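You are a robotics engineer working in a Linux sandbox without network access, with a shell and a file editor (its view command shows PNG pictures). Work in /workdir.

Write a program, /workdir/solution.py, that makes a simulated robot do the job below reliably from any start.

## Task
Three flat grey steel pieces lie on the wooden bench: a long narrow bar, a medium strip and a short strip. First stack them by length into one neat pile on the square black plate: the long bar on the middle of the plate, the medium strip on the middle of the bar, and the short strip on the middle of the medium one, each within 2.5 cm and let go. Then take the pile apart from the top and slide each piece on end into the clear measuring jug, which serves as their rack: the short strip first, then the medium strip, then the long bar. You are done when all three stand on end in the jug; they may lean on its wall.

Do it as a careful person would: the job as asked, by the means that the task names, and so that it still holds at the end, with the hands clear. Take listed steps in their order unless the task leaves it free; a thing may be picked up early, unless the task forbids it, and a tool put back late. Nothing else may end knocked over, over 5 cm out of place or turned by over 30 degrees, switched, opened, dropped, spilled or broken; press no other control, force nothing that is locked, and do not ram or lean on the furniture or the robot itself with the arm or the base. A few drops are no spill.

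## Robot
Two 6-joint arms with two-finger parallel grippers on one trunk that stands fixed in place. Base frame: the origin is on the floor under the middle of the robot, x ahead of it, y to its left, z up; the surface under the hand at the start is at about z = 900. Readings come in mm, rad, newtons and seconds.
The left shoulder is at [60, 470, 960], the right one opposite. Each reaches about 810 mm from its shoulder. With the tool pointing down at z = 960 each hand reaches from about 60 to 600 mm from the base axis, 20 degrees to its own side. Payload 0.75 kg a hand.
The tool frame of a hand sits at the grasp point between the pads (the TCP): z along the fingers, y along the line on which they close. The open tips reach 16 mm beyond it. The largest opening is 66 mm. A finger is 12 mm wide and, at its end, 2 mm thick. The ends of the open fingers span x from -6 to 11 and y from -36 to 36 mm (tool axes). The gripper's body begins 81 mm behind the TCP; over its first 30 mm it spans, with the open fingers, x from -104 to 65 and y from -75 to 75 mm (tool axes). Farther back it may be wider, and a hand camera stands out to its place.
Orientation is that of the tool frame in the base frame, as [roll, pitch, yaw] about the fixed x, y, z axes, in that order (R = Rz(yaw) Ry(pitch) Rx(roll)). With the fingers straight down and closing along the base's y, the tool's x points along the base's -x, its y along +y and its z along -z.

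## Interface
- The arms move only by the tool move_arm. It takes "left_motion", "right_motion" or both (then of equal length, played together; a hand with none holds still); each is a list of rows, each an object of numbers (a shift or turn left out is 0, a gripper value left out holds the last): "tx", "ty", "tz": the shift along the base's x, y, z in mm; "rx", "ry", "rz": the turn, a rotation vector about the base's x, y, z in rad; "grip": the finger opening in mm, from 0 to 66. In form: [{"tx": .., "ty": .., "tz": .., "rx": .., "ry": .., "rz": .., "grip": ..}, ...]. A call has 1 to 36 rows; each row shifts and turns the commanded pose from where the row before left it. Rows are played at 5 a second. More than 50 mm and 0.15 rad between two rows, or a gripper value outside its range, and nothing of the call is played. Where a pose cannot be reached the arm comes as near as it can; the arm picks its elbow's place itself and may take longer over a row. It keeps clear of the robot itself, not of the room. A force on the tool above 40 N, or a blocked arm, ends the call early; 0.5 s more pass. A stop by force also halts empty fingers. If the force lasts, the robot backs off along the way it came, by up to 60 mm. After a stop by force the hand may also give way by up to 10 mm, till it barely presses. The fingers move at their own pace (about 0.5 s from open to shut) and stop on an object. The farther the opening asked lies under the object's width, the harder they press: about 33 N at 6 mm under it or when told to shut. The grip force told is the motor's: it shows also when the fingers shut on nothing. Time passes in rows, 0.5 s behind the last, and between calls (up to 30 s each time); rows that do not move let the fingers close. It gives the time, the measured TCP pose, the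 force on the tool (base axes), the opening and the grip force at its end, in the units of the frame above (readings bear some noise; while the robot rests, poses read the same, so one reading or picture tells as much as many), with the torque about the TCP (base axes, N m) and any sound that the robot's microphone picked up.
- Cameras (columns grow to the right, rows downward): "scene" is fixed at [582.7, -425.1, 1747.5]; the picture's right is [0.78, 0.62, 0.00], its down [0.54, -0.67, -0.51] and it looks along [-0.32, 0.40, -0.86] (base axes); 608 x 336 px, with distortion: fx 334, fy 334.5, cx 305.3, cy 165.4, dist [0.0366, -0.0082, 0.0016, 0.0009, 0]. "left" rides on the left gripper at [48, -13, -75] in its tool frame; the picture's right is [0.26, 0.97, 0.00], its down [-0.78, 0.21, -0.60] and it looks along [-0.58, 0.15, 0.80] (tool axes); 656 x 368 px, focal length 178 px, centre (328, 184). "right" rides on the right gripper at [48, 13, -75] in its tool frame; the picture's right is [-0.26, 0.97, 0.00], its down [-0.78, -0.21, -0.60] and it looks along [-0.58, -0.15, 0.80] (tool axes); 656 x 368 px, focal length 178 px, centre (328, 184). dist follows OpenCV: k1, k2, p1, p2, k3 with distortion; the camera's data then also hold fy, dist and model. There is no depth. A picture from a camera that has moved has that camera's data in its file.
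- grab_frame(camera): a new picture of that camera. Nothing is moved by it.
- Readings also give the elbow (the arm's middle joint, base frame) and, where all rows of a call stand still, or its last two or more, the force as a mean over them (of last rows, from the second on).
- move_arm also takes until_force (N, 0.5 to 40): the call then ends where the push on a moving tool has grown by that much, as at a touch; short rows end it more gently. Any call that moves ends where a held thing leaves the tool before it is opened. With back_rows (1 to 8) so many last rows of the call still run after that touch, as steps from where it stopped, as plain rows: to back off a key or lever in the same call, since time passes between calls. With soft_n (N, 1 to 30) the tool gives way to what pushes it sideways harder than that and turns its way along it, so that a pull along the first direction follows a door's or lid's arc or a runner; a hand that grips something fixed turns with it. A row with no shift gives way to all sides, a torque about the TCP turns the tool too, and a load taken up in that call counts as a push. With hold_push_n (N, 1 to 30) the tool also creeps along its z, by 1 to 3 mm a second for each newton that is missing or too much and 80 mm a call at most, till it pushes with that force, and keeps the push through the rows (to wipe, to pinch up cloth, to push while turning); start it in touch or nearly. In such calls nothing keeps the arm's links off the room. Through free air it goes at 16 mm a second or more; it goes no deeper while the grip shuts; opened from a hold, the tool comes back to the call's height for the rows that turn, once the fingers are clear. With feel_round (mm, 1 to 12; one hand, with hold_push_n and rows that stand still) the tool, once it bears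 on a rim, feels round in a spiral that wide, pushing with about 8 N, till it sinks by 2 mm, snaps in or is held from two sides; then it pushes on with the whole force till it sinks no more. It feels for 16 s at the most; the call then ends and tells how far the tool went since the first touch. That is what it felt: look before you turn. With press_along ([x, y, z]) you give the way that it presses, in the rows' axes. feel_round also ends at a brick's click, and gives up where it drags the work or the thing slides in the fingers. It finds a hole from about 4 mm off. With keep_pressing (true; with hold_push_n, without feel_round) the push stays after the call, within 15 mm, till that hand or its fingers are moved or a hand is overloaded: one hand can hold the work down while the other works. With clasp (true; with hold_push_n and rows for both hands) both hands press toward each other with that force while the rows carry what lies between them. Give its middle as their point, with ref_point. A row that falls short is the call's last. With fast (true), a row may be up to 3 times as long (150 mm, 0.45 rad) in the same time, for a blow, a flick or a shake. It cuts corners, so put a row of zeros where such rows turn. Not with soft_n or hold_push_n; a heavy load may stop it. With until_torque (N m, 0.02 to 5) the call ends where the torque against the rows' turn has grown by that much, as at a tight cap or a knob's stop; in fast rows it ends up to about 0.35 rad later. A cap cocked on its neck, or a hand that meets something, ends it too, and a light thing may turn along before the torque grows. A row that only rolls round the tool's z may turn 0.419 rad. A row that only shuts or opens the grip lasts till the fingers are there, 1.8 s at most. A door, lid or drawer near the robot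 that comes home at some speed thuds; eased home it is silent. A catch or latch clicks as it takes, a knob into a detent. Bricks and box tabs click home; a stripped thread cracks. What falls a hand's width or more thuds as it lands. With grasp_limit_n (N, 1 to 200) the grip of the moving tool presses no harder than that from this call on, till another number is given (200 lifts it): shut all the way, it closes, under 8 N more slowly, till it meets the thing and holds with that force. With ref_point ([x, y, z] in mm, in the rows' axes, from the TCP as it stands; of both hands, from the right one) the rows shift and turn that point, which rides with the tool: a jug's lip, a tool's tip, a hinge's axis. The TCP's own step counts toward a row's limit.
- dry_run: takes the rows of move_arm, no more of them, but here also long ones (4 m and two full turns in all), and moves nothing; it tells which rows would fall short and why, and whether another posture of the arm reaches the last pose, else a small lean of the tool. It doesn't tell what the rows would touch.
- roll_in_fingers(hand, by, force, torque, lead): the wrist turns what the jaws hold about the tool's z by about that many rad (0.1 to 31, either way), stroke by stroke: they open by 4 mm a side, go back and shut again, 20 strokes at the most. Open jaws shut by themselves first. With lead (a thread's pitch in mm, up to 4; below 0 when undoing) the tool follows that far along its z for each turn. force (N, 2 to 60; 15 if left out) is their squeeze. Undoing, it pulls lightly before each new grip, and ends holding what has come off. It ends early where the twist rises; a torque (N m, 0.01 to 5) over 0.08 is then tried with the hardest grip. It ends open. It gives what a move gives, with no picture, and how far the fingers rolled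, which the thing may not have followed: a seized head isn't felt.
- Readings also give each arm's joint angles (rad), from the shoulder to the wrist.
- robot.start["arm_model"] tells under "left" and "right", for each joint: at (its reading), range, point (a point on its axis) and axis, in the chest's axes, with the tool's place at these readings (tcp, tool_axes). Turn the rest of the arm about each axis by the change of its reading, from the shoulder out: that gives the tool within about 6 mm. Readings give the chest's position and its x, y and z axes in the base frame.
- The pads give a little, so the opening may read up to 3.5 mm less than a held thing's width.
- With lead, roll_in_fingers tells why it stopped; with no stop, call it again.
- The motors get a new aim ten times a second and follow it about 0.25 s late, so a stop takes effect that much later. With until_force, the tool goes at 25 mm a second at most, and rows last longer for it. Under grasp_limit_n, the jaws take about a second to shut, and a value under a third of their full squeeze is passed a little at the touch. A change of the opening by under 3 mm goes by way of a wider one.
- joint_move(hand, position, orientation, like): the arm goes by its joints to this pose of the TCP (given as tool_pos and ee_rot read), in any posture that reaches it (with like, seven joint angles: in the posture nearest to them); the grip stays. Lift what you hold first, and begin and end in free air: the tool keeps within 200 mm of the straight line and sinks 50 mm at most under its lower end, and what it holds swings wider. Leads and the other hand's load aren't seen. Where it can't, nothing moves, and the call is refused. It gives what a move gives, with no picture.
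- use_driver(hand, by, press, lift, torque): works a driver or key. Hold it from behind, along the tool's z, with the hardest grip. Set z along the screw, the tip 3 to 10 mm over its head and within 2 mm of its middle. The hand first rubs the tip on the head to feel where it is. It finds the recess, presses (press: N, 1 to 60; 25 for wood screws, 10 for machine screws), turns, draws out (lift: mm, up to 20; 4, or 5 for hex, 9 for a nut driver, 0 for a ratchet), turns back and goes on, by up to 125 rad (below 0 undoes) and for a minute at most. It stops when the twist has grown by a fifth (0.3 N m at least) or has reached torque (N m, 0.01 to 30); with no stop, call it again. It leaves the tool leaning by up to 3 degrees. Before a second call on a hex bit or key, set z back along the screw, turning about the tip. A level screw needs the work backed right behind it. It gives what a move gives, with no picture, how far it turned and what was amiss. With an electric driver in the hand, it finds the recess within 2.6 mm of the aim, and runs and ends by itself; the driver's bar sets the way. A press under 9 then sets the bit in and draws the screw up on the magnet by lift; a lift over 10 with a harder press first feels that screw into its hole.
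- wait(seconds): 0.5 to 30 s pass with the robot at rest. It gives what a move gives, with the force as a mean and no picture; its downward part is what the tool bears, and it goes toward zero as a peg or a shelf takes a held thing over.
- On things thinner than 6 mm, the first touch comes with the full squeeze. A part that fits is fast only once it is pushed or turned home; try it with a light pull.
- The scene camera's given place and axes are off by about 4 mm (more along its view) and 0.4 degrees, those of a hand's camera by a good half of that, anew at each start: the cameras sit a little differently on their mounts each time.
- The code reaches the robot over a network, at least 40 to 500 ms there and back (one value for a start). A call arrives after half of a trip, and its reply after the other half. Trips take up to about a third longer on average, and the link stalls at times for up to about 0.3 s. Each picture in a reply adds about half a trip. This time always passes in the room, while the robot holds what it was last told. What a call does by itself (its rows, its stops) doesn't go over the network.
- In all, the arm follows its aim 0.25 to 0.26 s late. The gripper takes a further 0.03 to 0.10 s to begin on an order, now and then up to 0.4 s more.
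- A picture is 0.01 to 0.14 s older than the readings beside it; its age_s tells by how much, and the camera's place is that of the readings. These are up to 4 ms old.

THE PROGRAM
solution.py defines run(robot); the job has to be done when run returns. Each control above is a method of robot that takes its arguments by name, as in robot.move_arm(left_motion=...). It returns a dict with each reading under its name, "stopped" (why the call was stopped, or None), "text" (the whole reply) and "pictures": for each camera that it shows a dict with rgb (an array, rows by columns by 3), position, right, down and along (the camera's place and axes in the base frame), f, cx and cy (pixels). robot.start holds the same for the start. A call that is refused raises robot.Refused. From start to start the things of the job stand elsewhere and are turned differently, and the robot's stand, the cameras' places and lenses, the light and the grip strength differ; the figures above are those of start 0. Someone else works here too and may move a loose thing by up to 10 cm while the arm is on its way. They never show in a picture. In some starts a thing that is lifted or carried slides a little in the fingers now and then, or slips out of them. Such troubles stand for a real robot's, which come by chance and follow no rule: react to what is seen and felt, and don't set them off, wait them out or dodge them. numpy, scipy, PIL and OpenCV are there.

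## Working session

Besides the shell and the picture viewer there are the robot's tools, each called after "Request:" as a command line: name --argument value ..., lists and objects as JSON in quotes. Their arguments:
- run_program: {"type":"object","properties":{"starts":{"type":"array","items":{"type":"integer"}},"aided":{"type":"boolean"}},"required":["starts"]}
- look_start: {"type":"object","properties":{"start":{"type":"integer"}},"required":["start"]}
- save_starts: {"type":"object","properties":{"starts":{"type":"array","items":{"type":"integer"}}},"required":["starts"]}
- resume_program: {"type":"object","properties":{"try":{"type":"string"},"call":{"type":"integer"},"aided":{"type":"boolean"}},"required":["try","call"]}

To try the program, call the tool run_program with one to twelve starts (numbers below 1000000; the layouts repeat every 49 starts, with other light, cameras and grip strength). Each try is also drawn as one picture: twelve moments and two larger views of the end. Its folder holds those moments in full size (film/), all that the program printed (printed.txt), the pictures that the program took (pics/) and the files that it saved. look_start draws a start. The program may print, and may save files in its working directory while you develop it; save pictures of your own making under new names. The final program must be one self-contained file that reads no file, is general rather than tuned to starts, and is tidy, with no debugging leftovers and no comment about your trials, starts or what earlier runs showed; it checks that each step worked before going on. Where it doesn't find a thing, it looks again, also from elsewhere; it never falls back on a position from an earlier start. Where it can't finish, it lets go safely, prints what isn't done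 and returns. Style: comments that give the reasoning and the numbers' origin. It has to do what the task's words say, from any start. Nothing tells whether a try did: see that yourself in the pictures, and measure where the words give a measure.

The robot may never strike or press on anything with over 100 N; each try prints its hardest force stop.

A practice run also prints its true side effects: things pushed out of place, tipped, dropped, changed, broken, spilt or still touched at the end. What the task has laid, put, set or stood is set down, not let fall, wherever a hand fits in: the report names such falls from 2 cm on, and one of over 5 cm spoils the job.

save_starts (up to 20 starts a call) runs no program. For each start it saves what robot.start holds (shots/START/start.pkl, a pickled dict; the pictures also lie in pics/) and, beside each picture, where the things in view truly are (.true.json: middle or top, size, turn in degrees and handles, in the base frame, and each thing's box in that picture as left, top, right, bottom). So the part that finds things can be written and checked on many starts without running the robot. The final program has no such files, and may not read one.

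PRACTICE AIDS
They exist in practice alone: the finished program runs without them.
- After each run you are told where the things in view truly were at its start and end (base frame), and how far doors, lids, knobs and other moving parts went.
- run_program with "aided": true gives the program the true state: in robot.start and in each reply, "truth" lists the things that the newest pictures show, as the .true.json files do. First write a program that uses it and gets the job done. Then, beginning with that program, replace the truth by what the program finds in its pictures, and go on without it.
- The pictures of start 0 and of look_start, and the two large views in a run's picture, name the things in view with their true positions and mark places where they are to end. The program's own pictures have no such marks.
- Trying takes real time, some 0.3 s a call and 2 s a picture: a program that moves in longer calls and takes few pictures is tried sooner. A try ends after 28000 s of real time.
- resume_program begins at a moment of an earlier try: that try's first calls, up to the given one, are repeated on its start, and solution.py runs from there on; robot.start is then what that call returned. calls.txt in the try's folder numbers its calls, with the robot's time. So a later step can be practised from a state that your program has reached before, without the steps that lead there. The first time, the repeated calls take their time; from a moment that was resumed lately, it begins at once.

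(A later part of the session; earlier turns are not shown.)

```bash
cd /workdir; cat o1.txt o2.txt | tail -40; wc -l src/*.py solution.py; head -c 3000 runs/020_start38/log.txt
```

```text
0 ok picks 7 calls 218 room -1 slide_in/follow z1021 w56 t30 strain 47  18s 
2 ok picks 8 calls 211 room -0 slide_in/follow z1021 w56 t30 strain 8  13s 
12 ok picks 9 calls 241 room -1 slide_in/follow z1021 w56 t30 strain 45  26s 
14 ok picks 12 calls 296 room 7  strain 30  48s 
16 ok picks 6 calls 171 room -9 stand_up z961 w30 t15 strain 17  7s 
18 ok picks 6 calls 176 room -2  z1015 w50 t34 strain 23  6s 
26 ok picks 6 calls 171 room -1 slide_in/follow z1021 w56 t30 strain 2  6s 
28 FAIL picks 4 calls 361 room 8  strain 33  11s  not found: short strip. not found: short strip.
      pick r lon mid [ 413. -200. -180.] 0
      pick r med mid [ 424. -262. -180.] 0
      pick l sho mid [ 463.  281. -180.] 1
      pick l sho end [393. -82. -72.] 4
      SLIP into jug short strip
      PRINT Trying again: the short strip has slipped out of the fingers.
      MOVED jug [578.6  98.7   0.2]
      MOVED jug [583.9  23.   -0.2]
      PRINT Trying again: not found: short strip.
      PRINT Trying again: not found: short strip.
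      PRINT Trying again: not found: short strip.
      PRINT Trying again: not found: short strip.
      PRINT Trying again: not found: short strip.
      PRINT Given up: not found: short strip. Not done: standing the short strip in the jug, standing the medium strip in the jug, standing the long bar in the jug.
30 ok picks 11 calls 263 room 7  strain 11  53s 
32 ok picks 10 calls 268 room -1 slide_in/follow z1021 w56 t30 strain 33  35s 
34 ok picks 8 calls 210 room -12 pick z944 w6 t20 strain 15  15s 
36 ok picks 7 calls 192 room -3  z1015 w50 t37 strain 48  22s 
38 ok picks 10 calls 279 room 4  strain 47  28s drag the left hand cannot get to its place.
done
11 ok picks 6 calls 175 room -1  z1217 w30 t50 strain 5  9s 
15 ok picks 6 calls 170 room -0  z1015 w50 t30 strain 49  16s 
17 ok picks 11 calls 277 room -2 relay/pick/approach/travel/follow z959 w66 t25 strain 11  44s 
33 ok picks 6 calls 171 room -0 slide_in/follow z1021 w56 t30 strain 24  10s 
35 ok picks 8 calls 202 room -21 use/park/travel/follow z982 w66 t21 strain 11  20s  the left hand cannot get to its place.
37 ok picks 6 calls 175 room -0  z1015 w50 t30 strain 17  13s 
39 ok picks 12 calls 315 room 8  strain 13  43s drag
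41 ok picks 7 calls 202 room -3  z1015 w50 t37 strain 42  15s 
done
    83 src/devhook.py
   240 src/p1.py
   668 src/p2.py
   446 src/p3.py
   719 src/p4.py
  2156 solution.py
  4312 total
[  0     0] take_stock 
[  4    11]   travel left [ 300.  560. 1180.] yt[-0. 20.] off [0.3 0.7 1. ] room 118 el 83
[  7    15]   travel right [ 300. -560. 1180.] yt[-0. 20.] off [-0.5 -1.8 -0.1] room 117 el 84
[  8    15]   look#0 scene cam [-1.4 -0.5  0.8] conf jug,pla,sho pla=0.98 sho=0.99 med=0.55 lon=0.70 jug=0.94 seen jug,pla,sho pla[ 2.4 -2.  -0.3] sho[-8.  -3.4 -0.2] jug[ 2.3  0.9 -0. ] H64 6.3s
[  9    15]   look#1 scene cam [-0.4 -0.2 -0. ] conf jug,pla,sho med=0.55 lon=0.67 seen  pla[ 3.4 -1.6 -0.4] sho[-6.9 -2.6 -0.2] jug[ 3.5  1.7 -0. ] H45 3.0s
[ 12    31]   travel left [ 363.  160. 1112.] yt[-47.  20.] off [-1.1 -2.   1.9] room 57 el 69
[ 13    31]   look#2 left cam [  5.1   8.2 -10.9] conf f,jug,sho med=0.37 lon=0.39 seen  pla[ 2.1 -2.  -0.3] sho[-8.5 -3.4  0.6] jug[ 1.6  0.8 -0. ] H8 3.1s
[ 16    39]   travel left [ 588.  232. 1034.] yt[-37.  30.] off [ 0.3 -0.5 -1.6] room 130 el 53
[ 17    39]   look#3 left cam [-0.5 -0.6  1.8] conf f,pla med=0.35 lon=0.34 seen  pla[ 1.7 -1.6 -0.2] sho[-9.3 -2.8  0.7] jug[ 0.9  1.1 -0. ] H8 8.0s
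[ 20    52]   travel left [ 442.  451. 1044.] yt[-22.  10.] off [-0.9  0.3 -0.4] room 271 el 84
[ 21    52]   look#4 left cam [ 0.1 -2.2  3.6] conf f med=0.30 lon=0.47 seen  pla[ 0.3  0.1 -0.2] sho[-9.  -0.4  0.6] jug[ 0.4  3.  -0. ] H8 2.7s
[ 24    59]   travel left [ 419.  381. 1236.] yt[-16.  20.] off [-1.  -1.6  1.6] room 286 el 48
[ 25    59]   look#5 left cam [ 0.9  1.  -0.6] conf f,pla med=0.39 lon=0.40 seen  pla[ 0.7  0.2 -0.2] sho[-8.4  0.2  0.6] jug[ 0.7  3.3 -0. ] H8 2.8s
[ 28    68]   travel left [  98.  231. 1125.] yt[-74.  20.] off [ 1.4 -0.2  0.6] room 258 el 98
[ 29    68]   look#6 left cam [0.7 0.  2.1] conf f,pla,sho med=0.42 lon=0.46 seen  pla[ 0.8  0.5 -0.2] sho[-7.6  0.9  0.5] jug[ 0.9  3.6 -0. ] H8 2.7s
[ 32    76]   travel left [ 300.  560. 1180.] yt[-0. 20.] off [ 1.3  1.3 -0.2] room 428 el 83
[ 35    82]   travel right [ 396. -123. 1073.] yt[47. 10.] off [ 0.1 -0.2  1.9] room 60 el 52
[ 36    82]   look#7 right cam [-0.9 -0.8  4.2] conf f,jug,pla med=0.36 lon=0.41 seen  pla[-0.   0.5 -0.2] sho[-8.1  0.9  0.4] jug[ 0.3  3.6 -0. ] H8 7.8s
[ 39    95]   travel right [ 586. -233. 1033.] yt[37. 30.] off [-0.3  0.5  0.3] room 213 el 55
[ 40    95]   look#8 right cam [-0.1  0.  -0.1] conf f med=0.25 lon=0.27 seen  pla[-0.   0.5 -0.2] sho[-8.1  0.9  0.4] jug[ 0.3  3.6 -0. ] H8 9.8s
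[ 43   110]   travel right [ 440. -452. 1044.] yt[22. 10.] off [-0.  -1.3  2. ] room 357 el 85
[ 44   110]   look#9 right cam [-0.7 -2.4 -0.6] conf f,pla med=0.53 lon=0.54 seen  pla[ 0.7  1.  -0.2] sho[-7.8  1.2  0.5] jug[ 0.7  3.9 -0. ] H8 3.0s
[ 47   117]   travel right [ 418. -381. 1235.] yt[16. 20.] off [1.7 0.  2. ] room 357 el 48
[ 48   117]   look#10 right cam [-0.1  1.2 -0.3] conf f,pla med=0.43 lon=0.53 seen  pla[ 0.8  0.9 -0.2] sho[-7.7  1.1  0.5] jug[ 0.8  3.8 -0. ] H8 2.7s
[ 51   125]   travel right [ 158. -177. 1033.] yt[52. 30.] off [ 0.3  0.8 -0.6] room 201 el 114
[ 52   125]   look#11 right cam 
```

```bash
cd /workdir; cat src/p1.py
```

```text
"""Stack three steel pieces on the plate, then stand them on end in the jug.

Units are mm and rad in the robot's base frame; a pose is a 4 x 4 matrix.

The arms' readings are off by millimetres and degrees, so every picture is used twice: the edges
of the things correct both their places and a model of those errors (class World). All motion is
planned in true poses and turned into readings at the last moment (class Hand).

The pieces are too flat to be gripped from the side and too heavy to be held level by one end.
So each is pinched near one end, that end is raised, and the piece swivels between the fingertips
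under its own weight until it hangs; then it is clamped and lowered to the jug's floor.
"""
import contextlib

import cv2
import numpy as np
from scipy.optimize import least_squares, linprog
from scipy.spatial.transform import Rotation

DEG = np.pi / 180
UP = np.array([0.0, 0.0, 1.0])
BENCH = 900.0
# The part of the bench that is searched (x from, x to, y from, y to): all that the arms can reach.
AREA = (230.0, 740.0, -560.0, 600.0)

BAR, MEDIUM, SHORT, PLATE, JUG = "long bar", "medium strip", "short strip", "plate", "jug"
PIECES = (BAR, MEDIUM, SHORT)
THINGS = PIECES + (PLATE, JUG)
# Length, width and thickness.
SIZE = {BAR: (220, 30, 10), MEDIUM: (150, 50, 8), SHORT: (120, 50, 8), PLATE: (140, 140, 6)}
# The jug is a cone; its handle and its spout stand out on opposite sides.
JUG_FLOOR, JUG_RIM, WATER_LEVEL = 904.0, 1045.0, 968.5
FOOT_RADIUS, RIM_RADIUS, WALL, HANDLE_REACH, SPOUT_REACH = 50.5, 60.0, 2.5, 101.0, 72.0
# The middle line of the handle: radius, height and half its width.
HANDLE = np.array([[68, 1035, 12], [77, 1035, 12], [86, 1032, 11], [93, 1025, 10], [96, 1012, 9], [96, 998, 8],
                   [96, 984, 8], [96, 970, 7], [95, 956, 6], [95, 942, 5]], float)
BEARINGS = np.arange(72) * 5 * DEG

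OPEN = 66.0
# Cross-sections of a finger: tool z, x from and to, and from and to outward of the pad's plane.
FINGER = np.array([[16, -2, 8, 0, 2], [-20, -12, 16, 1, 17], [-42, -14, 22, 3, 23],
                   [-55, -17, 28, 5, 26], [-70, -17, 24, 5, 26], [-100, -30, 21, 5, 26]], float)
# The outline of an open fingertip as its own camera sees it: tool x, outward of the pad, tool z.
FINGERTIP = np.array([[15.4, 17.2, -20], [8, 2, 16.2], [8, 0, 16.2], [-1.8, 0, 16.2], [-14.3, 3.3, -20]])


class Stuck(Exception):
    """A step cannot be done as things stand; the text says why."""


# ---------------------------------------------------------------------------------- geometry

def turn(axis, angle):
    """Rotation matrices about axis 0, 1 or 2, for any array of angles."""
    angle = np.asarray(angle, float)
    i, j = (axis + 1) % 3, (axis + 2) % 3
    R = np.zeros(angle.shape + (3, 3))
    R[..., axis, axis] = 1
    R[..., i, i] = R[..., j, j] = np.cos(angle)
    R[..., j, i] = np.sin(angle)
    R[..., i, j] = -R[..., j, i]
    return R


def pose(R, p):
    p = np.asarray(p, float)
    T = np.zeros(np.broadcast_shapes(R.shape[:-2], p.shape[:-1]) + (4, 4))
    T[..., :3, :3], T[..., :3, 3], T[..., 3, 3] = R, p, 1
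    return T


def carry(T, points):
    """Points (k, 3) given in the frames T (..., 4, 4), as (..., k, 3) in the outer frame."""
    return points @ np.swapaxes(T[..., :3, :3], -1, -2) + T[..., None, :3, 3]


def nudged(T, twist):
    """T shifted by twist[:3] and turned about its own origin by twist[3:], in the outer axes."""
    R = cv2.Rodrigues(np.array(twist[3:], float))[0]
    return pose(R @ T[..., :3, :3], T[..., :3, 3] + twist[:3])


def twist_between(start, goal):
    return np.r_[(goal - start)[:3, 3], Rotation.from_matrix(goal[:3, :3] @ start[:3, :3].T).as_rotvec()]


def apart(a, b):
    """How far poses lie from each other; a turn counts as the way of a 200 mm lever."""
    change = a - b
    return np.maximum(length(change[..., :3, 3]), 200 * np.sqrt((change[..., :3, :3] ** 2).sum((-2, -1)) / 2))


def strides(T):
    return apart(T[..., 1:, :, :], T[..., :-1, :, :])


def shifted(T, shift):
    return pose(T[..., :3, :3], T[..., :3, 3] + shift)


def heading(yaw):
    yaw = np.asarray(yaw, float)
    return np.stack([np.cos(yaw), np.sin(yaw), 0 * yaw], -1)


def wrap(angle, period=2 * np.pi):
    return (angle + period / 2) % period - period / 2


def length(vectors):
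    return np.sqrt((np.asarray(vectors) ** 2).sum(-1))


def grid(*axes):
    """All combinations of the values given, as one flat array for each axis."""
    return [a.ravel() for a in np.meshgrid(*[np.asarray(a, float) for a in axes], indexing="ij")]


def block(x, y, z, counts=(2, 2, 2)):
    """Points that fill a box given by its three ranges."""
    return np.stack(grid(*[np.linspace(*r, n) for r, n in zip((x, y, z), counts)]), -1)


def body(name, counts=(2, 2, 2), grown=0.0):
    """Points of a flat thing in its own frame, which lies in its middle with x along it."""
    return block(*[(-s / 2 - grown, s / 2 + grown) for s in SIZE[name]], counts)


def hand_pose(point, yaw, tilt, anchor=(0.0, 0.0, 0.0)):
    """The tool pose that has the tool point `anchor` at `point`.

    The fingers close level and across the heading `yaw`; they point down and, by `tilt`, ahead.
    """
    R = turn(2, yaw) @ turn(1, -np.asarray(tilt)) @ np.diag([-1.0, 1.0, -1.0])
    return pose(R, point - (R @ np.asarray(anchor, float)[..., None])[..., 0])


def yaw_and_tilt(T):
    return np.arctan2(-T[..., 0, 1], T[..., 1, 1]), np.arctan2(-T[..., 2, 0], -T[..., 2, 2])


def finger_sections(opening, side):
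    """The corners of one finger's cross-sections, in the tool frame."""
    return np.array([[[x, side * (opening / 2 + y), z] for x in (x0, x1) for y in (y0, y1)]
                     for z, x0, x1, y0, y1 in FINGER])


def tip_height(T):
    """The height of the fingertips' lowest corner."""
    return carry(T, FINGERTIP[2:4])[..., 2].min(-1)


class Arm:
    """The kinematics of an arm: waist, rise of the upper arm, elbow, roll, wrist bend, spin."""

    TOOL_ON_LINK = np.array([[0.0, 0, 1], [0, 1, 0], [-1, 0, 0]])

    def __init__(self, side, start):
        model = start["arm_model"][side]
        points = np.array(model["point"], float)
        self.side = side
        self.shoulder = points[1] + start["chest position"]
        self.upper, self.fore = length(points[3] - points[1]), length(points[5] - points[3])
        self.hand = length(np.array(model["tcp"]) - points[5])
        self.mount = np.linalg.inv(self.reading(start)) @ camera_pose(start["pictures"][side])

    def reading(self, reply):
        R = Rotation.from_euler("xyz", reply[self.side + "_ee_rot"]).as_matrix()
        return pose(R, reply[self.side + "_tool_pos"])

    def bearing(self, point):
        return np.arctan2(point[..., 1] - self.shoulder[1], point[..., 0] - self.shoulder[0])

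    def wrist(self, T):
        return T[..., :3, 3] - self.hand * T[..., :3, 2]

    def elbow(self, q):
        return self.shoulder + self.upper * (turn(2, q[..., 0]) @ turn(1, -q[..., 1]))[..., 0]

    def joints(self, T):
        """Joint angles for tool poses; a wrist out of reach gives a straight elbow."""
        to_wrist = self.wrist(T) - self.shoulder
        span, a, b = length(to_wrist), self.upper, self.fore
        waist = np.arctan2(to_wrist[..., 1], to_wrist[..., 0])
        rise = (np.arcsin(to_wrist[..., 2] / span)
                + np.arccos(np.clip((a * a + span ** 2 - b * b) / (2 * a * span), -1, 1)))
        elbow = np.arccos(np.clip((span ** 2 - a * a - b * b) / (2 * a * b), -1, 1))
        M = turn(1, rise - elbow) @ turn(2, -waist) @ T[..., :3, :3] @ self.TOOL_ON_LINK.T
        return np.stack([waist, rise, elbow, np.arctan2(M[..., 1, 0], -M[..., 2, 0]),
                         np.arccos(np.clip(M[..., 0, 0], -1, 1)),
                         np.arctan2(M[..., 0, 1], M[..., 0, 2])], -1)

    def tool(self, q):
        fore = turn(2, q[..., 0]) @ turn(1, q[..., 2] - q[..., 1])
        link = fore @ turn(0, q[..., 3]) @ turn(1, q[..., 4]) @ turn(0, q[..., 5])
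        return pose(link @ self.TOOL_ON_LINK,
                    self.elbow(q) + self.fore * fore[..., 0] + self.hand * link[..., 0])


def camera_pose(data):
    left, _, right = np.linalg.svd(np.array([data["right"], data["down"], data["along"]], float).T)
    return pose(left @ right, data["position"])


class Held:
    """A piece between the fingertips, which leaves it three freedoms in the pads' plane.

    `swing` is the angle from the fingers' direction to the piece's far end, toward the camera's
    side; `ahead` and `above` place the piece's middle from the fingertips, along it and across it.
    """

    TIPS = np.array([5.0, 0.0, 13.0])

    def __init__(self, name, swing, ahead, above):
        self.name, self.swing, self.ahead, self.above = name, swing, ahead, above
        along = np.stack([np.sin(swing), 0 * swing, np.cos(swing)], -1)
        normal = np.stack([-np.cos(swing), 0 * swing, np.sin(swing)], -1)
        axes = np.stack([along, np.cross(normal, along), normal], -1)
        self.frame = pose(axes, self.TIPS + along * np.asarray(ahead)[..., None]
                          + normal * np.asarray(above)[..., None])

    @classmethod
    def between(cls, name, tool, piece):
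        """The hold of fingers at the pose `tool` on a piece at the pose `piece`."""
        relative = np.linalg.inv(tool) @ piece
        along = relative[:3, 0] * np.sign(relative[1, 1])
        offset = relative[:3, 3] - cls.TIPS
        return cls(name, np.arctan2(along[0], along[2]), offset @ along, offset @ relative[:3, 2])

    def swung(self, swing):
        return Held(self.name, swing, self.ahead, self.above)

    @property
    def hangs(self):
        return self.ahead > 20 and self.swing > -40 * DEG

    @property
    def foot(self):
        """The middle of the far end, in the tool frame."""
        return self.frame[:3, 3] + self.frame[:3, 0] * SIZE[self.name][0] / 2
```

```bash
cd /workdir; cat src/p2.py | head -380
```

```text
# ------------------------------------------------------------------------------------ seeing

# Scores of a search: enough to confirm a thing where it was expected, and to take it to be elsewhere.
LIKELY, SURE = 0.45, 0.7


def sample(image, pixels):
    """The image's values at pixels (..., 2), interpolated."""
    flat = np.asarray(pixels, np.float32).reshape(-1, 2)
    padded = np.zeros((-(-max(len(flat), 1) // 1024) * 1024, 2), np.float32)  # OpenCV wants short rows
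    padded[:len(flat)] = flat
    values = cv2.remap(image, padded.reshape(-1, 1024, 2), None, cv2.INTER_LINEAR,
                       borderMode=cv2.BORDER_REPLICATE)
    return values.reshape(len(padded), -1)[:len(flat)].reshape(pixels.shape[:-1] + image.shape[2:])


def tint(rgb):
    return np.log((rgb[..., 0] + 4) / (rgb[..., 2] + 4))


def shade(rgb):
    return np.log(rgb.mean(-1) + 10)


class Picture:
    """One picture, with the hand's pose, opening and load if a hand's camera took it."""

    def __init__(self, source, data, opening=OPEN, held=None):
        self.source, self.opening, self.held = source, opening, held
        self.told = camera_pose(data)
        self.focal = np.array([data["f"], data.get("fy", data["f"])], float)
        self.centre = np.array([data["cx"], data["cy"]], float)
        self.distortion = data.get("dist")
        self.rgb = cv2.GaussianBlur(np.asarray(data["rgb"], np.float32), (0, 0), 0.6)
        self.wood = 0.0

    def pixels(self, camera, points):
        local = (points - camera[:3, 3]) @ camera[:3, :3]
        # Points behind the camera or far to its side land well outside the picture.
        xy = local[..., :2] / np.maximum(local[..., 2:], 0.02 * length(local)[..., None])
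        if self.distortion is not None:
            k1, k2, p1, p2, k3 = self.distortion
            x, y = xy[..., 0], xy[..., 1]
            r2 = np.minimum(x * x + y * y, 1.5)
            gain = 1 + r2 * (k1 + r2 * (k2 + r2 * k3))
            xy = np.stack([x * gain + 2 * p1 * x * y + p2 * (r2 + 2 * x * x),
                           y * gain + 2 * p2 * x * y + p1 * (r2 + 2 * y * y)], -1)
        return xy * self.focal + self.centre

    def blind(self, camera, shapes, margin):
        """1 on the picture's border and within `margin` pixels of the convex shapes, else 0."""
        mask = np.zeros(self.rgb.shape[:2], np.uint8)
        for points in shapes:
            if ((points - camera[:3, 3]) @ camera[:3, 2]).max() > 0:
                cv2.fillConvexPoly(mask, cv2.convexHull(self.pixels(camera, points).astype(np.int32)), 1)
        mask = cv2.dilate(mask, np.ones((2 * margin + 1,) * 2, np.uint8))
        mask[:2] = mask[-2:] = mask[:, :2] = mask[:, -2:] = 1
        return mask.astype(np.float32)

    def grey(self, rgb):
        """0 for wood, 1 for steel, water and the plate.

        Steel may look anything from dark to white, but its tint stays 0.35 to 0.7 under the wood's,
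        whatever the light's colour.
        """
        return np.clip((self.wood - tint(rgb) - 0.14) / 0.2, 0, 1)

    def grey_edge(self, inner, outer):
        """1 where something grey ends, either on wood or on another shade of grey."""
        a, b = self.grey(inner), self.grey(outer)
        return a - b + a * b * 0.8 * np.clip(np.abs(shade(outer) - shade(inner)) / 0.25, 0, 1)

    @staticmethod
    def water_edge(inner, outer):
        """Glass greys the wood a little and water more, so any rise of the tint counts."""
        return np.clip((tint(outer) - tint(inner)) / 0.15, -1, 1)

    @staticmethod
    def black_edge(inner, outer):
        return np.clip((shade(outer) - shade(inner)) / 0.8, 0, 1) * (inner.mean(-1) < 70)

    @staticmethod
    def any_edge(inner, outer):
        return np.clip(np.hypot(shade(outer) - shade(inner), tint(outer) - tint(inner)) / 0.3, 0, 1)

    def snap(self, pixels, normals, reach, contrast, blind):
        """Find short edges near where they are expected, along their normals.

        `pixels` (n, k, 2) lie along each edge. Returns each edge's offset in pixels, its contrast,
        and whether it is in view.
        """
        offsets = np.arange(-reach - 4, reach + 4.01, 0.5)
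        probes = pixels[:, None] + offsets[:, None, None] * normals[:, None, None]
        profile = sample(self.rgb, probes).mean(2)
        hidden = sample(blind, probes).max(2) > 0.2
        rows, near = np.arange(len(pixels))[:, None], slice(8, -8)
        # First by the kind of edge, 1.5 px to either side; of equal ones the nearest wins.
        strength = np.where(hidden[:, 4:-12] | hidden[:, 12:-4], 0,
                            contrast(profile[:, 5:-11], profile[:, 11:-5]))
        smooth = cv2.blur(strength.astype(np.float32), (3, 1))
        best = 8 + np.argmax(smooth - 0.2 * np.abs(offsets[near]) / reach, 1)[:, None]
        # Then to a part of a pixel, where the colour changes fastest from the one side's to the other's.
        mix = np.stack([profile.mean(-1), 2 * (profile[..., 0] - profile[..., 2])], -1)
        change = mix[rows, best + 5] - mix[rows, best - 5]
        around = best + np.arange(-3, 4)
        slope = ((mix[rows, around + 1] - mix[rows, around - 1]) * change).sum(-1)
        weight = np.maximum(slope - 0.5 * slope.max(1, keepdims=True), 0) + 1e-9
        return ((weight * offsets[around]).sum(1) / weight.sum(1), strength[rows, best - 8][:, 0],
                ~hidden[:, len(offsets) // 2 - 5:len(offsets) // 2 + 6].any(1))


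class Outline:
    """Short stretches of a thing's edges, in the thing's own frame."""

    def __init__(self, name, lines, contrast, step):
        """`lines` holds each edge's two ends and a direction out of the thing."""
        self.name, self.contrast = name, contrast
        points, outward, edge = [], [], []
        for index, (a, b, out) in enumerate(lines):
            count = max(1, round(length(b - a) / step))
            shares = np.linspace(0, 1, 4 * count + 4)[2:-2].reshape(count, 4, 1)
            points.append(a + shares * (b - a))
            outward += [out] * count
            edge += [index] * count
        self.points, self.outward, self.edge = np.concatenate(points), np.array(outward), np.array(edge)

    def seen(self, picture, camera, frame):
        """The stretches' pixels and their outward normals in the picture."""
        points = carry(frame, self.points)
        pixels = picture.pixels(camera, points)
        along = pixels[:, -1] - pixels[:, 0]
        normals = along[:, ::-1] * [-1, 1] / (length(along)[:, None] + 1e-9)
        out = picture.pixels(camera, points[:, 0] + self.outward @ frame[:3, :3].T) - pixels[:, 0]
        return pixels, normals * np.sign((out * normals).sum(1))[:, None]


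def rectangle(name, heights):
    """The four edges of a flat thing, far end first, at the given heights in its frame."""
    half = np.array(SIZE[name]) / 2
    lines = []
    for out, z in zip(heading(np.arange(4) * np.pi / 2), heights):
        middle, across = out * half + UP * z, np.cross(UP, out) * half
        lines.append((middle - across, middle + across, out))
    return lines


def jug_radius(z):
    return FOOT_RADIUS + (RIM_RADIUS - FOOT_RADIUS) * (z - BENCH) / (JUG_RIM - BENCH)


def ring(radius, z, count=16):
    return heading(np.arange(count) * 2 * np.pi / count) * radius + UP * z


def water_outline(eye, count):
    """The silhouette of the jug's water for cameras at `eye` (..., 3) from the jug's axis.

    The glass itself hardly shows. Returns points (..., count, 3) and the directions out of it.
    """
    out = ring(1.0, 0.0, count)
    top, foot = ring(jug_radius(WATER_LEVEL) - 2, WATER_LEVEL, count), ring(FOOT_RADIUS, BENCH + 2, count)
    eye = eye[..., None, :]
    shadow = eye + (top - eye) * (eye[..., 2:] - BENCH) / np.maximum(eye[..., 2:] - WATER_LEVEL, 1)
    return np.where(((shadow - foot) * out).sum(-1, keepdims=True) > 0, top, foot), out


class World:
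    """Where the things are and how the cameras and arms err, as one Gaussian estimate."""

    def __init__(self, arms):
        self.arms = arms
        # Standard deviations. An arm errs by offsets of its joints (mostly the wrist's), by a
        # shift as a whole, and by a rest that changes as it moves; its camera sits a little off.
        spreads = {"scene": [5.0] * 3 + [0.007] * 3}
        for side in arms:
            spreads[side, "joints"] = [0.015, 0.012, 0.015, 0.05, 0.04, 0.05]
            spreads[side, "shift"] = [8.0] * 3
            spreads[side, "rest"] = [2.0] * 3 + [0.005] * 3
            spreads[side, "mount"] = [2.3] * 3 + [0.0045] * 3
        spreads.update({name: [1.0] * 3 for name in THINGS})
        ends = np.cumsum([len(s) for s in spreads.values()])
        self.slot = {key: np.arange(end - len(s), end) for (key, s), end in zip(spreads.items(), ends)}
        self.spread = np.concatenate(list(spreads.values()))
        self.state, self.covariance = np.zeros(len(self.spread)), np.diag(self.spread ** 2)
        self.lying = {}      # known things, each after those it lies on: its height and slopes
        self.readings = {}   # each arm's pose as last read
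        self.loads = dict.fromkeys(arms)
        self.looked_from = {}
        self.handle_votes = np.zeros(len(BEARINGS))
        self.jug_content = WATER_LEVEL  # how high what is in the jug reaches

    # -- poses

    def true_pose(self, side, reading, state=None):
        state, arm = self.state if state is None else state, self.arms[side]
        T = arm.tool(arm.joints(reading) + state[self.slot[side, "joints"]])
        return nudged(shifted(T, state[self.slot[side, "shift"]]), state[self.slot[side, "rest"]])

    def joints(self, side, T):
        """The joint readings at which the hand truly is at the poses T."""
        T = shifted(nudged(T, -self.state[self.slot[side, "rest"]]), -self.state[self.slot[side, "shift"]])
        return self.arms[side].joints(T) - self.state[self.slot[side, "joints"]]

    def camera(self, picture, state=None):
        state, side = self.state if state is None else state, picture.source
        if side == "scene":
            return nudged(picture.told, state[self.slot[side]])
        mount = self.arms[side].mount
        return (self.true_pose(side, picture.told @ np.linalg.inv(mount), state)
                @ nudged(mount, state[self.slot[side, "mount"]]))

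    def tool(self, picture, state=None):
        side = picture.source
        return self.true_pose(side, picture.told @ np.linalg.inv(self.arms[side].mount), state)

    def place(self, name):
        """A thing's x, y and yaw."""
        return self.state[self.slot[name]].copy()

    def frame(self, name, state=None):
        x, y, yaw = (self.state if state is None else state)[self.slot[name]]
        if name == JUG:
            return pose(np.eye(3), [x, y, 0])
        return self.lying_frame(name, (x, y, yaw), self.lying[name])

    @staticmethod
    def lying_frame(name, place, rest):
        R = turn(2, place[2]) @ turn(1, -rest[1]) @ turn(0, rest[2])
        return pose(R, [place[0], place[1], rest[0] + SIZE[name][2] / 2])

    def flat_things(self, but=()):
        return [name for name in self.lying if name != JUG and name not in but]

    def gap(self, name, points):
        """How far points lie outside a flat thing, seen from above; below 0 inside it."""
        x, y, yaw = self.place(name)
        beyond = np.abs((points[..., :2] - [x, y]) @ turn(2, yaw)[:2, :2]) - np.array(SIZE[name][:2]) / 2
        return length(np.maximum(beyond, 0)) + np.minimum(beyond.max(-1), 0)

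    def ground(self, points, but=(), margin=0.0):
        """The height of what lies at, or within `margin` of, the points."""
        height = np.full(points.shape[:-1], BENCH)
        for name in self.flat_things(but):
            top = self.lying[name][0] + SIZE[name][2]
            height = np.where(self.gap(name, points) < margin, np.maximum(height, top), height)
        return height

    def height_at(self, name, point):
        """The height of a flat thing's top over a point."""
        frame = self.frame(name)
        return frame[2, 3] + SIZE[name][2] / 2 - (point - frame[:3, 3])[:2] @ frame[:2, 2] / frame[2, 2]

    def resting(self, name, place):
        """How a flat thing comes to rest there: as low as what lies under it allows."""
        local = body(name, (23, 5, 1), -2.0)
        heights = self.ground(carry(pose(turn(2, place[2]), [*place[:2], 0]), local), [name])
        if name == PLATE or np.ptp(heights) == 0:
            return np.array([BENCH if name == PLATE else heights[0], 0, 0])
        return linprog([1, 0, 0], -np.c_[np.ones(len(local)), local[:, :2]], -heights, bounds=(None, None)).x

    def put(self, name, place, spread=6.0):
        """Forget where a thing was, and take it to be at `place` within `spread`."""
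        slot = self.slot[name]
        self.state[slot] = place
        self.covariance[slot] = self.covariance[:, slot] = 0
        self.covariance[slot, slot] = np.square([spread, spread, spread / 100])
        self.lying[name] = None if name == JUG else self.resting(name, place)

    def lose(self, name, point=(0, 0)):
        """Forget where a piece lies. The search for it goes round the point, if one is given."""
        self.put(name, [*point[:2], 0])
        del self.lying[name]

    def lying_on(self, name):
        """The pieces that lie on a flat thing."""
        order = self.flat_things()
        return [other for other in order if name in order[:order.index(other)] and other != PLATE
                and self.lying[other][0] > self.lying[name][0] + 1
                and self.gap(name, carry(self.frame(other), body(other, (12, 3, 1)))).min() < -2]

    # -- what a picture can show

    def arm_shapes(self, side):
        """Convex shapes that enclose an arm."""
        arm, T = self.arms[side], self.true_pose(side, self.readings[side])
        joints = [arm.shoulder - 60 * UP, arm.elbow(arm.joints(T)), arm.wrist(T)]
        ball = np.concatenate([ring(42, 0, 8), ring(30, 30, 4), ring(30, -30, 4)])
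        links = [np.concatenate([a + ball, b + ball]) for a, b in zip(joints, joints[1:])]
        if self.loads[side]:
            links.append(carry(T @ self.loads[side].frame, body(self.loads[side].name)))
        return links + [carry(T, part) for part in (
            block((-30, 30), (-75, 75), (-70, -120)), block((-104, 65), (-28, 28), (-70, -140)),
            block((-45, 45), (-35, 35), (-100, -215)),
            np.concatenate([finger_sections(OPEN, s)[:4].reshape(-1, 3) for s in (-1, 1)]))]

    def blind(self, picture, name, state=None):
        """Where in the picture the robot or other things may hide the named thing."""
        camera = self.camera(picture, state)
        shapes = [s for side in self.arms if side != picture.source for s in self.arm_shapes(side)]
        if picture.source != "scene":
            tool = self.tool(picture, state)
            for side in (-1, 1):
                sections = carry(tool, finger_sections(picture.opening, side))
                shapes += [np.concatenate(pair) for pair in zip(sections, sections[1:])]
            if picture.held:
                shapes.append(carry(tool @ picture.held.frame, body(picture.held.name, (12, 2, 2), 2.0)))
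        mask = picture.blind(camera, shapes, 4)
        shapes = []
        if name != JUG and JUG in self.lying:
            shapes.append(carry(self.frame(JUG, state), np.concatenate(
                [ring(jug_radius(z), z) for z in (BENCH, self.jug_content)])))
        if name == JUG:
            shapes += [carry(self.frame(other, state), body(other)) for other in self.flat_things()]
        shapes += [carry(self.frame(other, state), body(other)) for other in self.lying_on(name)]
        return np.maximum(mask, picture.blind(camera, shapes, 1))

    def outline(self, picture, name):
        eye = np.linalg.inv(self.frame(name))[:3] @ self.camera(picture)[:, 3]
        if name == JUG:
            points, out = water_outline(eye, 24)
            tangents = np.cross(UP, out) * 12
            return Outline(name, list(zip(points - tangents, points + tangents, out)), picture.water_edge, 24)
        # A piece's sides mirror the wood, so its top ends the grey; the plate is dark all over.
        top = SIZE[name][2] / 2
        heights = [-top if name == PLATE and (eye - a) @ out > 0 else top
                   for a, _, out in rectangle(name, [top] * 4)]
        return Outline(name, rectangle(name, heights), picture.grey_edge, 20)

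    @staticmethod
    def fingertips(picture):
        lines = []
        for side in (-1, 1):
            corners = (FINGERTIP + [0, picture.opening / 2, 0]) * [1, side, 1]
            lines += [(corners[k], corners[k + 1], corners[k:k + 2].mean(0) - corners.mean(0)) for k in (0, 2, 3)]
        return Outline(None, lines, picture.black_edge, 12)

    def view(self, picture, outline, state):
        frame = self.frame(outline.name, state) if outline.name else self.tool(picture, state)
        return outline.seen(picture, self.camera(picture, state), frame)

    def sensitivity(self, picture, outlines, state):
        """How the stretches' middles move in the picture with each number of the state."""
        def middles(state):
            camera = self.camera(picture, state)
            frames = [self.frame(o.name, state) if o.name else self.tool(picture, state) for o in outlines]
            return picture.pixels(camera, np.concatenate(
                [carry(f, o.points.mean(1)) for f, o in zip(frames, outlines)]))

        sources = [picture.source] + [o.name for o in outlines]
        base = middles(state)
        rates = np.zeros(base.shape + state.shape)
        for key, slot in self.slot.items():
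            if key in sources or key[0] in sources:
                for i in slot:
                    rates[..., i] = (middles(state + 1e-4 * (np.arange(len(state)) == i)) - base) / 1e-4
        return rates

    # -- learning from pictures

    def prepare(self, picture):
        """Let the estimate age since the last look, and read the wood's tint off the picture."""
        side = picture.source
        if side != "scene":
            last = self.looked_from.get(side, picture.told)
            self.looked_from[side] = picture.told
            moved = length(picture.told[:3, 3] - last[:3, 3]) + 200 * length((picture.told - last)[:3, :3].ravel())
            kept, slot = np.exp(-(moved + 5) / 400), self.slot[side, "rest"]
            self.state[slot] *= kept
            self.covariance[slot] *= kept
            self.covariance[:, slot] *= kept
            self.covariance[slot, slot] += (1 - kept ** 2) * self.spread[slot] ** 2
        x, y = grid(np.arange(310, 700, 8), np.arange(-450, 450, 8))
        points = np.stack([x, y, 0 * x + BENCH], -1)
        pixels = picture.pixels(self.camera(picture), points)
        free = (sample(self.blind(picture, None), pixels) < 0.2) & (self.ground(points, margin=10) == BENCH)
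        picture.wood = np.percentile(tint(sample(picture.rgb, pixels[free]) if free.sum() > 30 else picture.rgb), 60)

    def align(self, picture):
```

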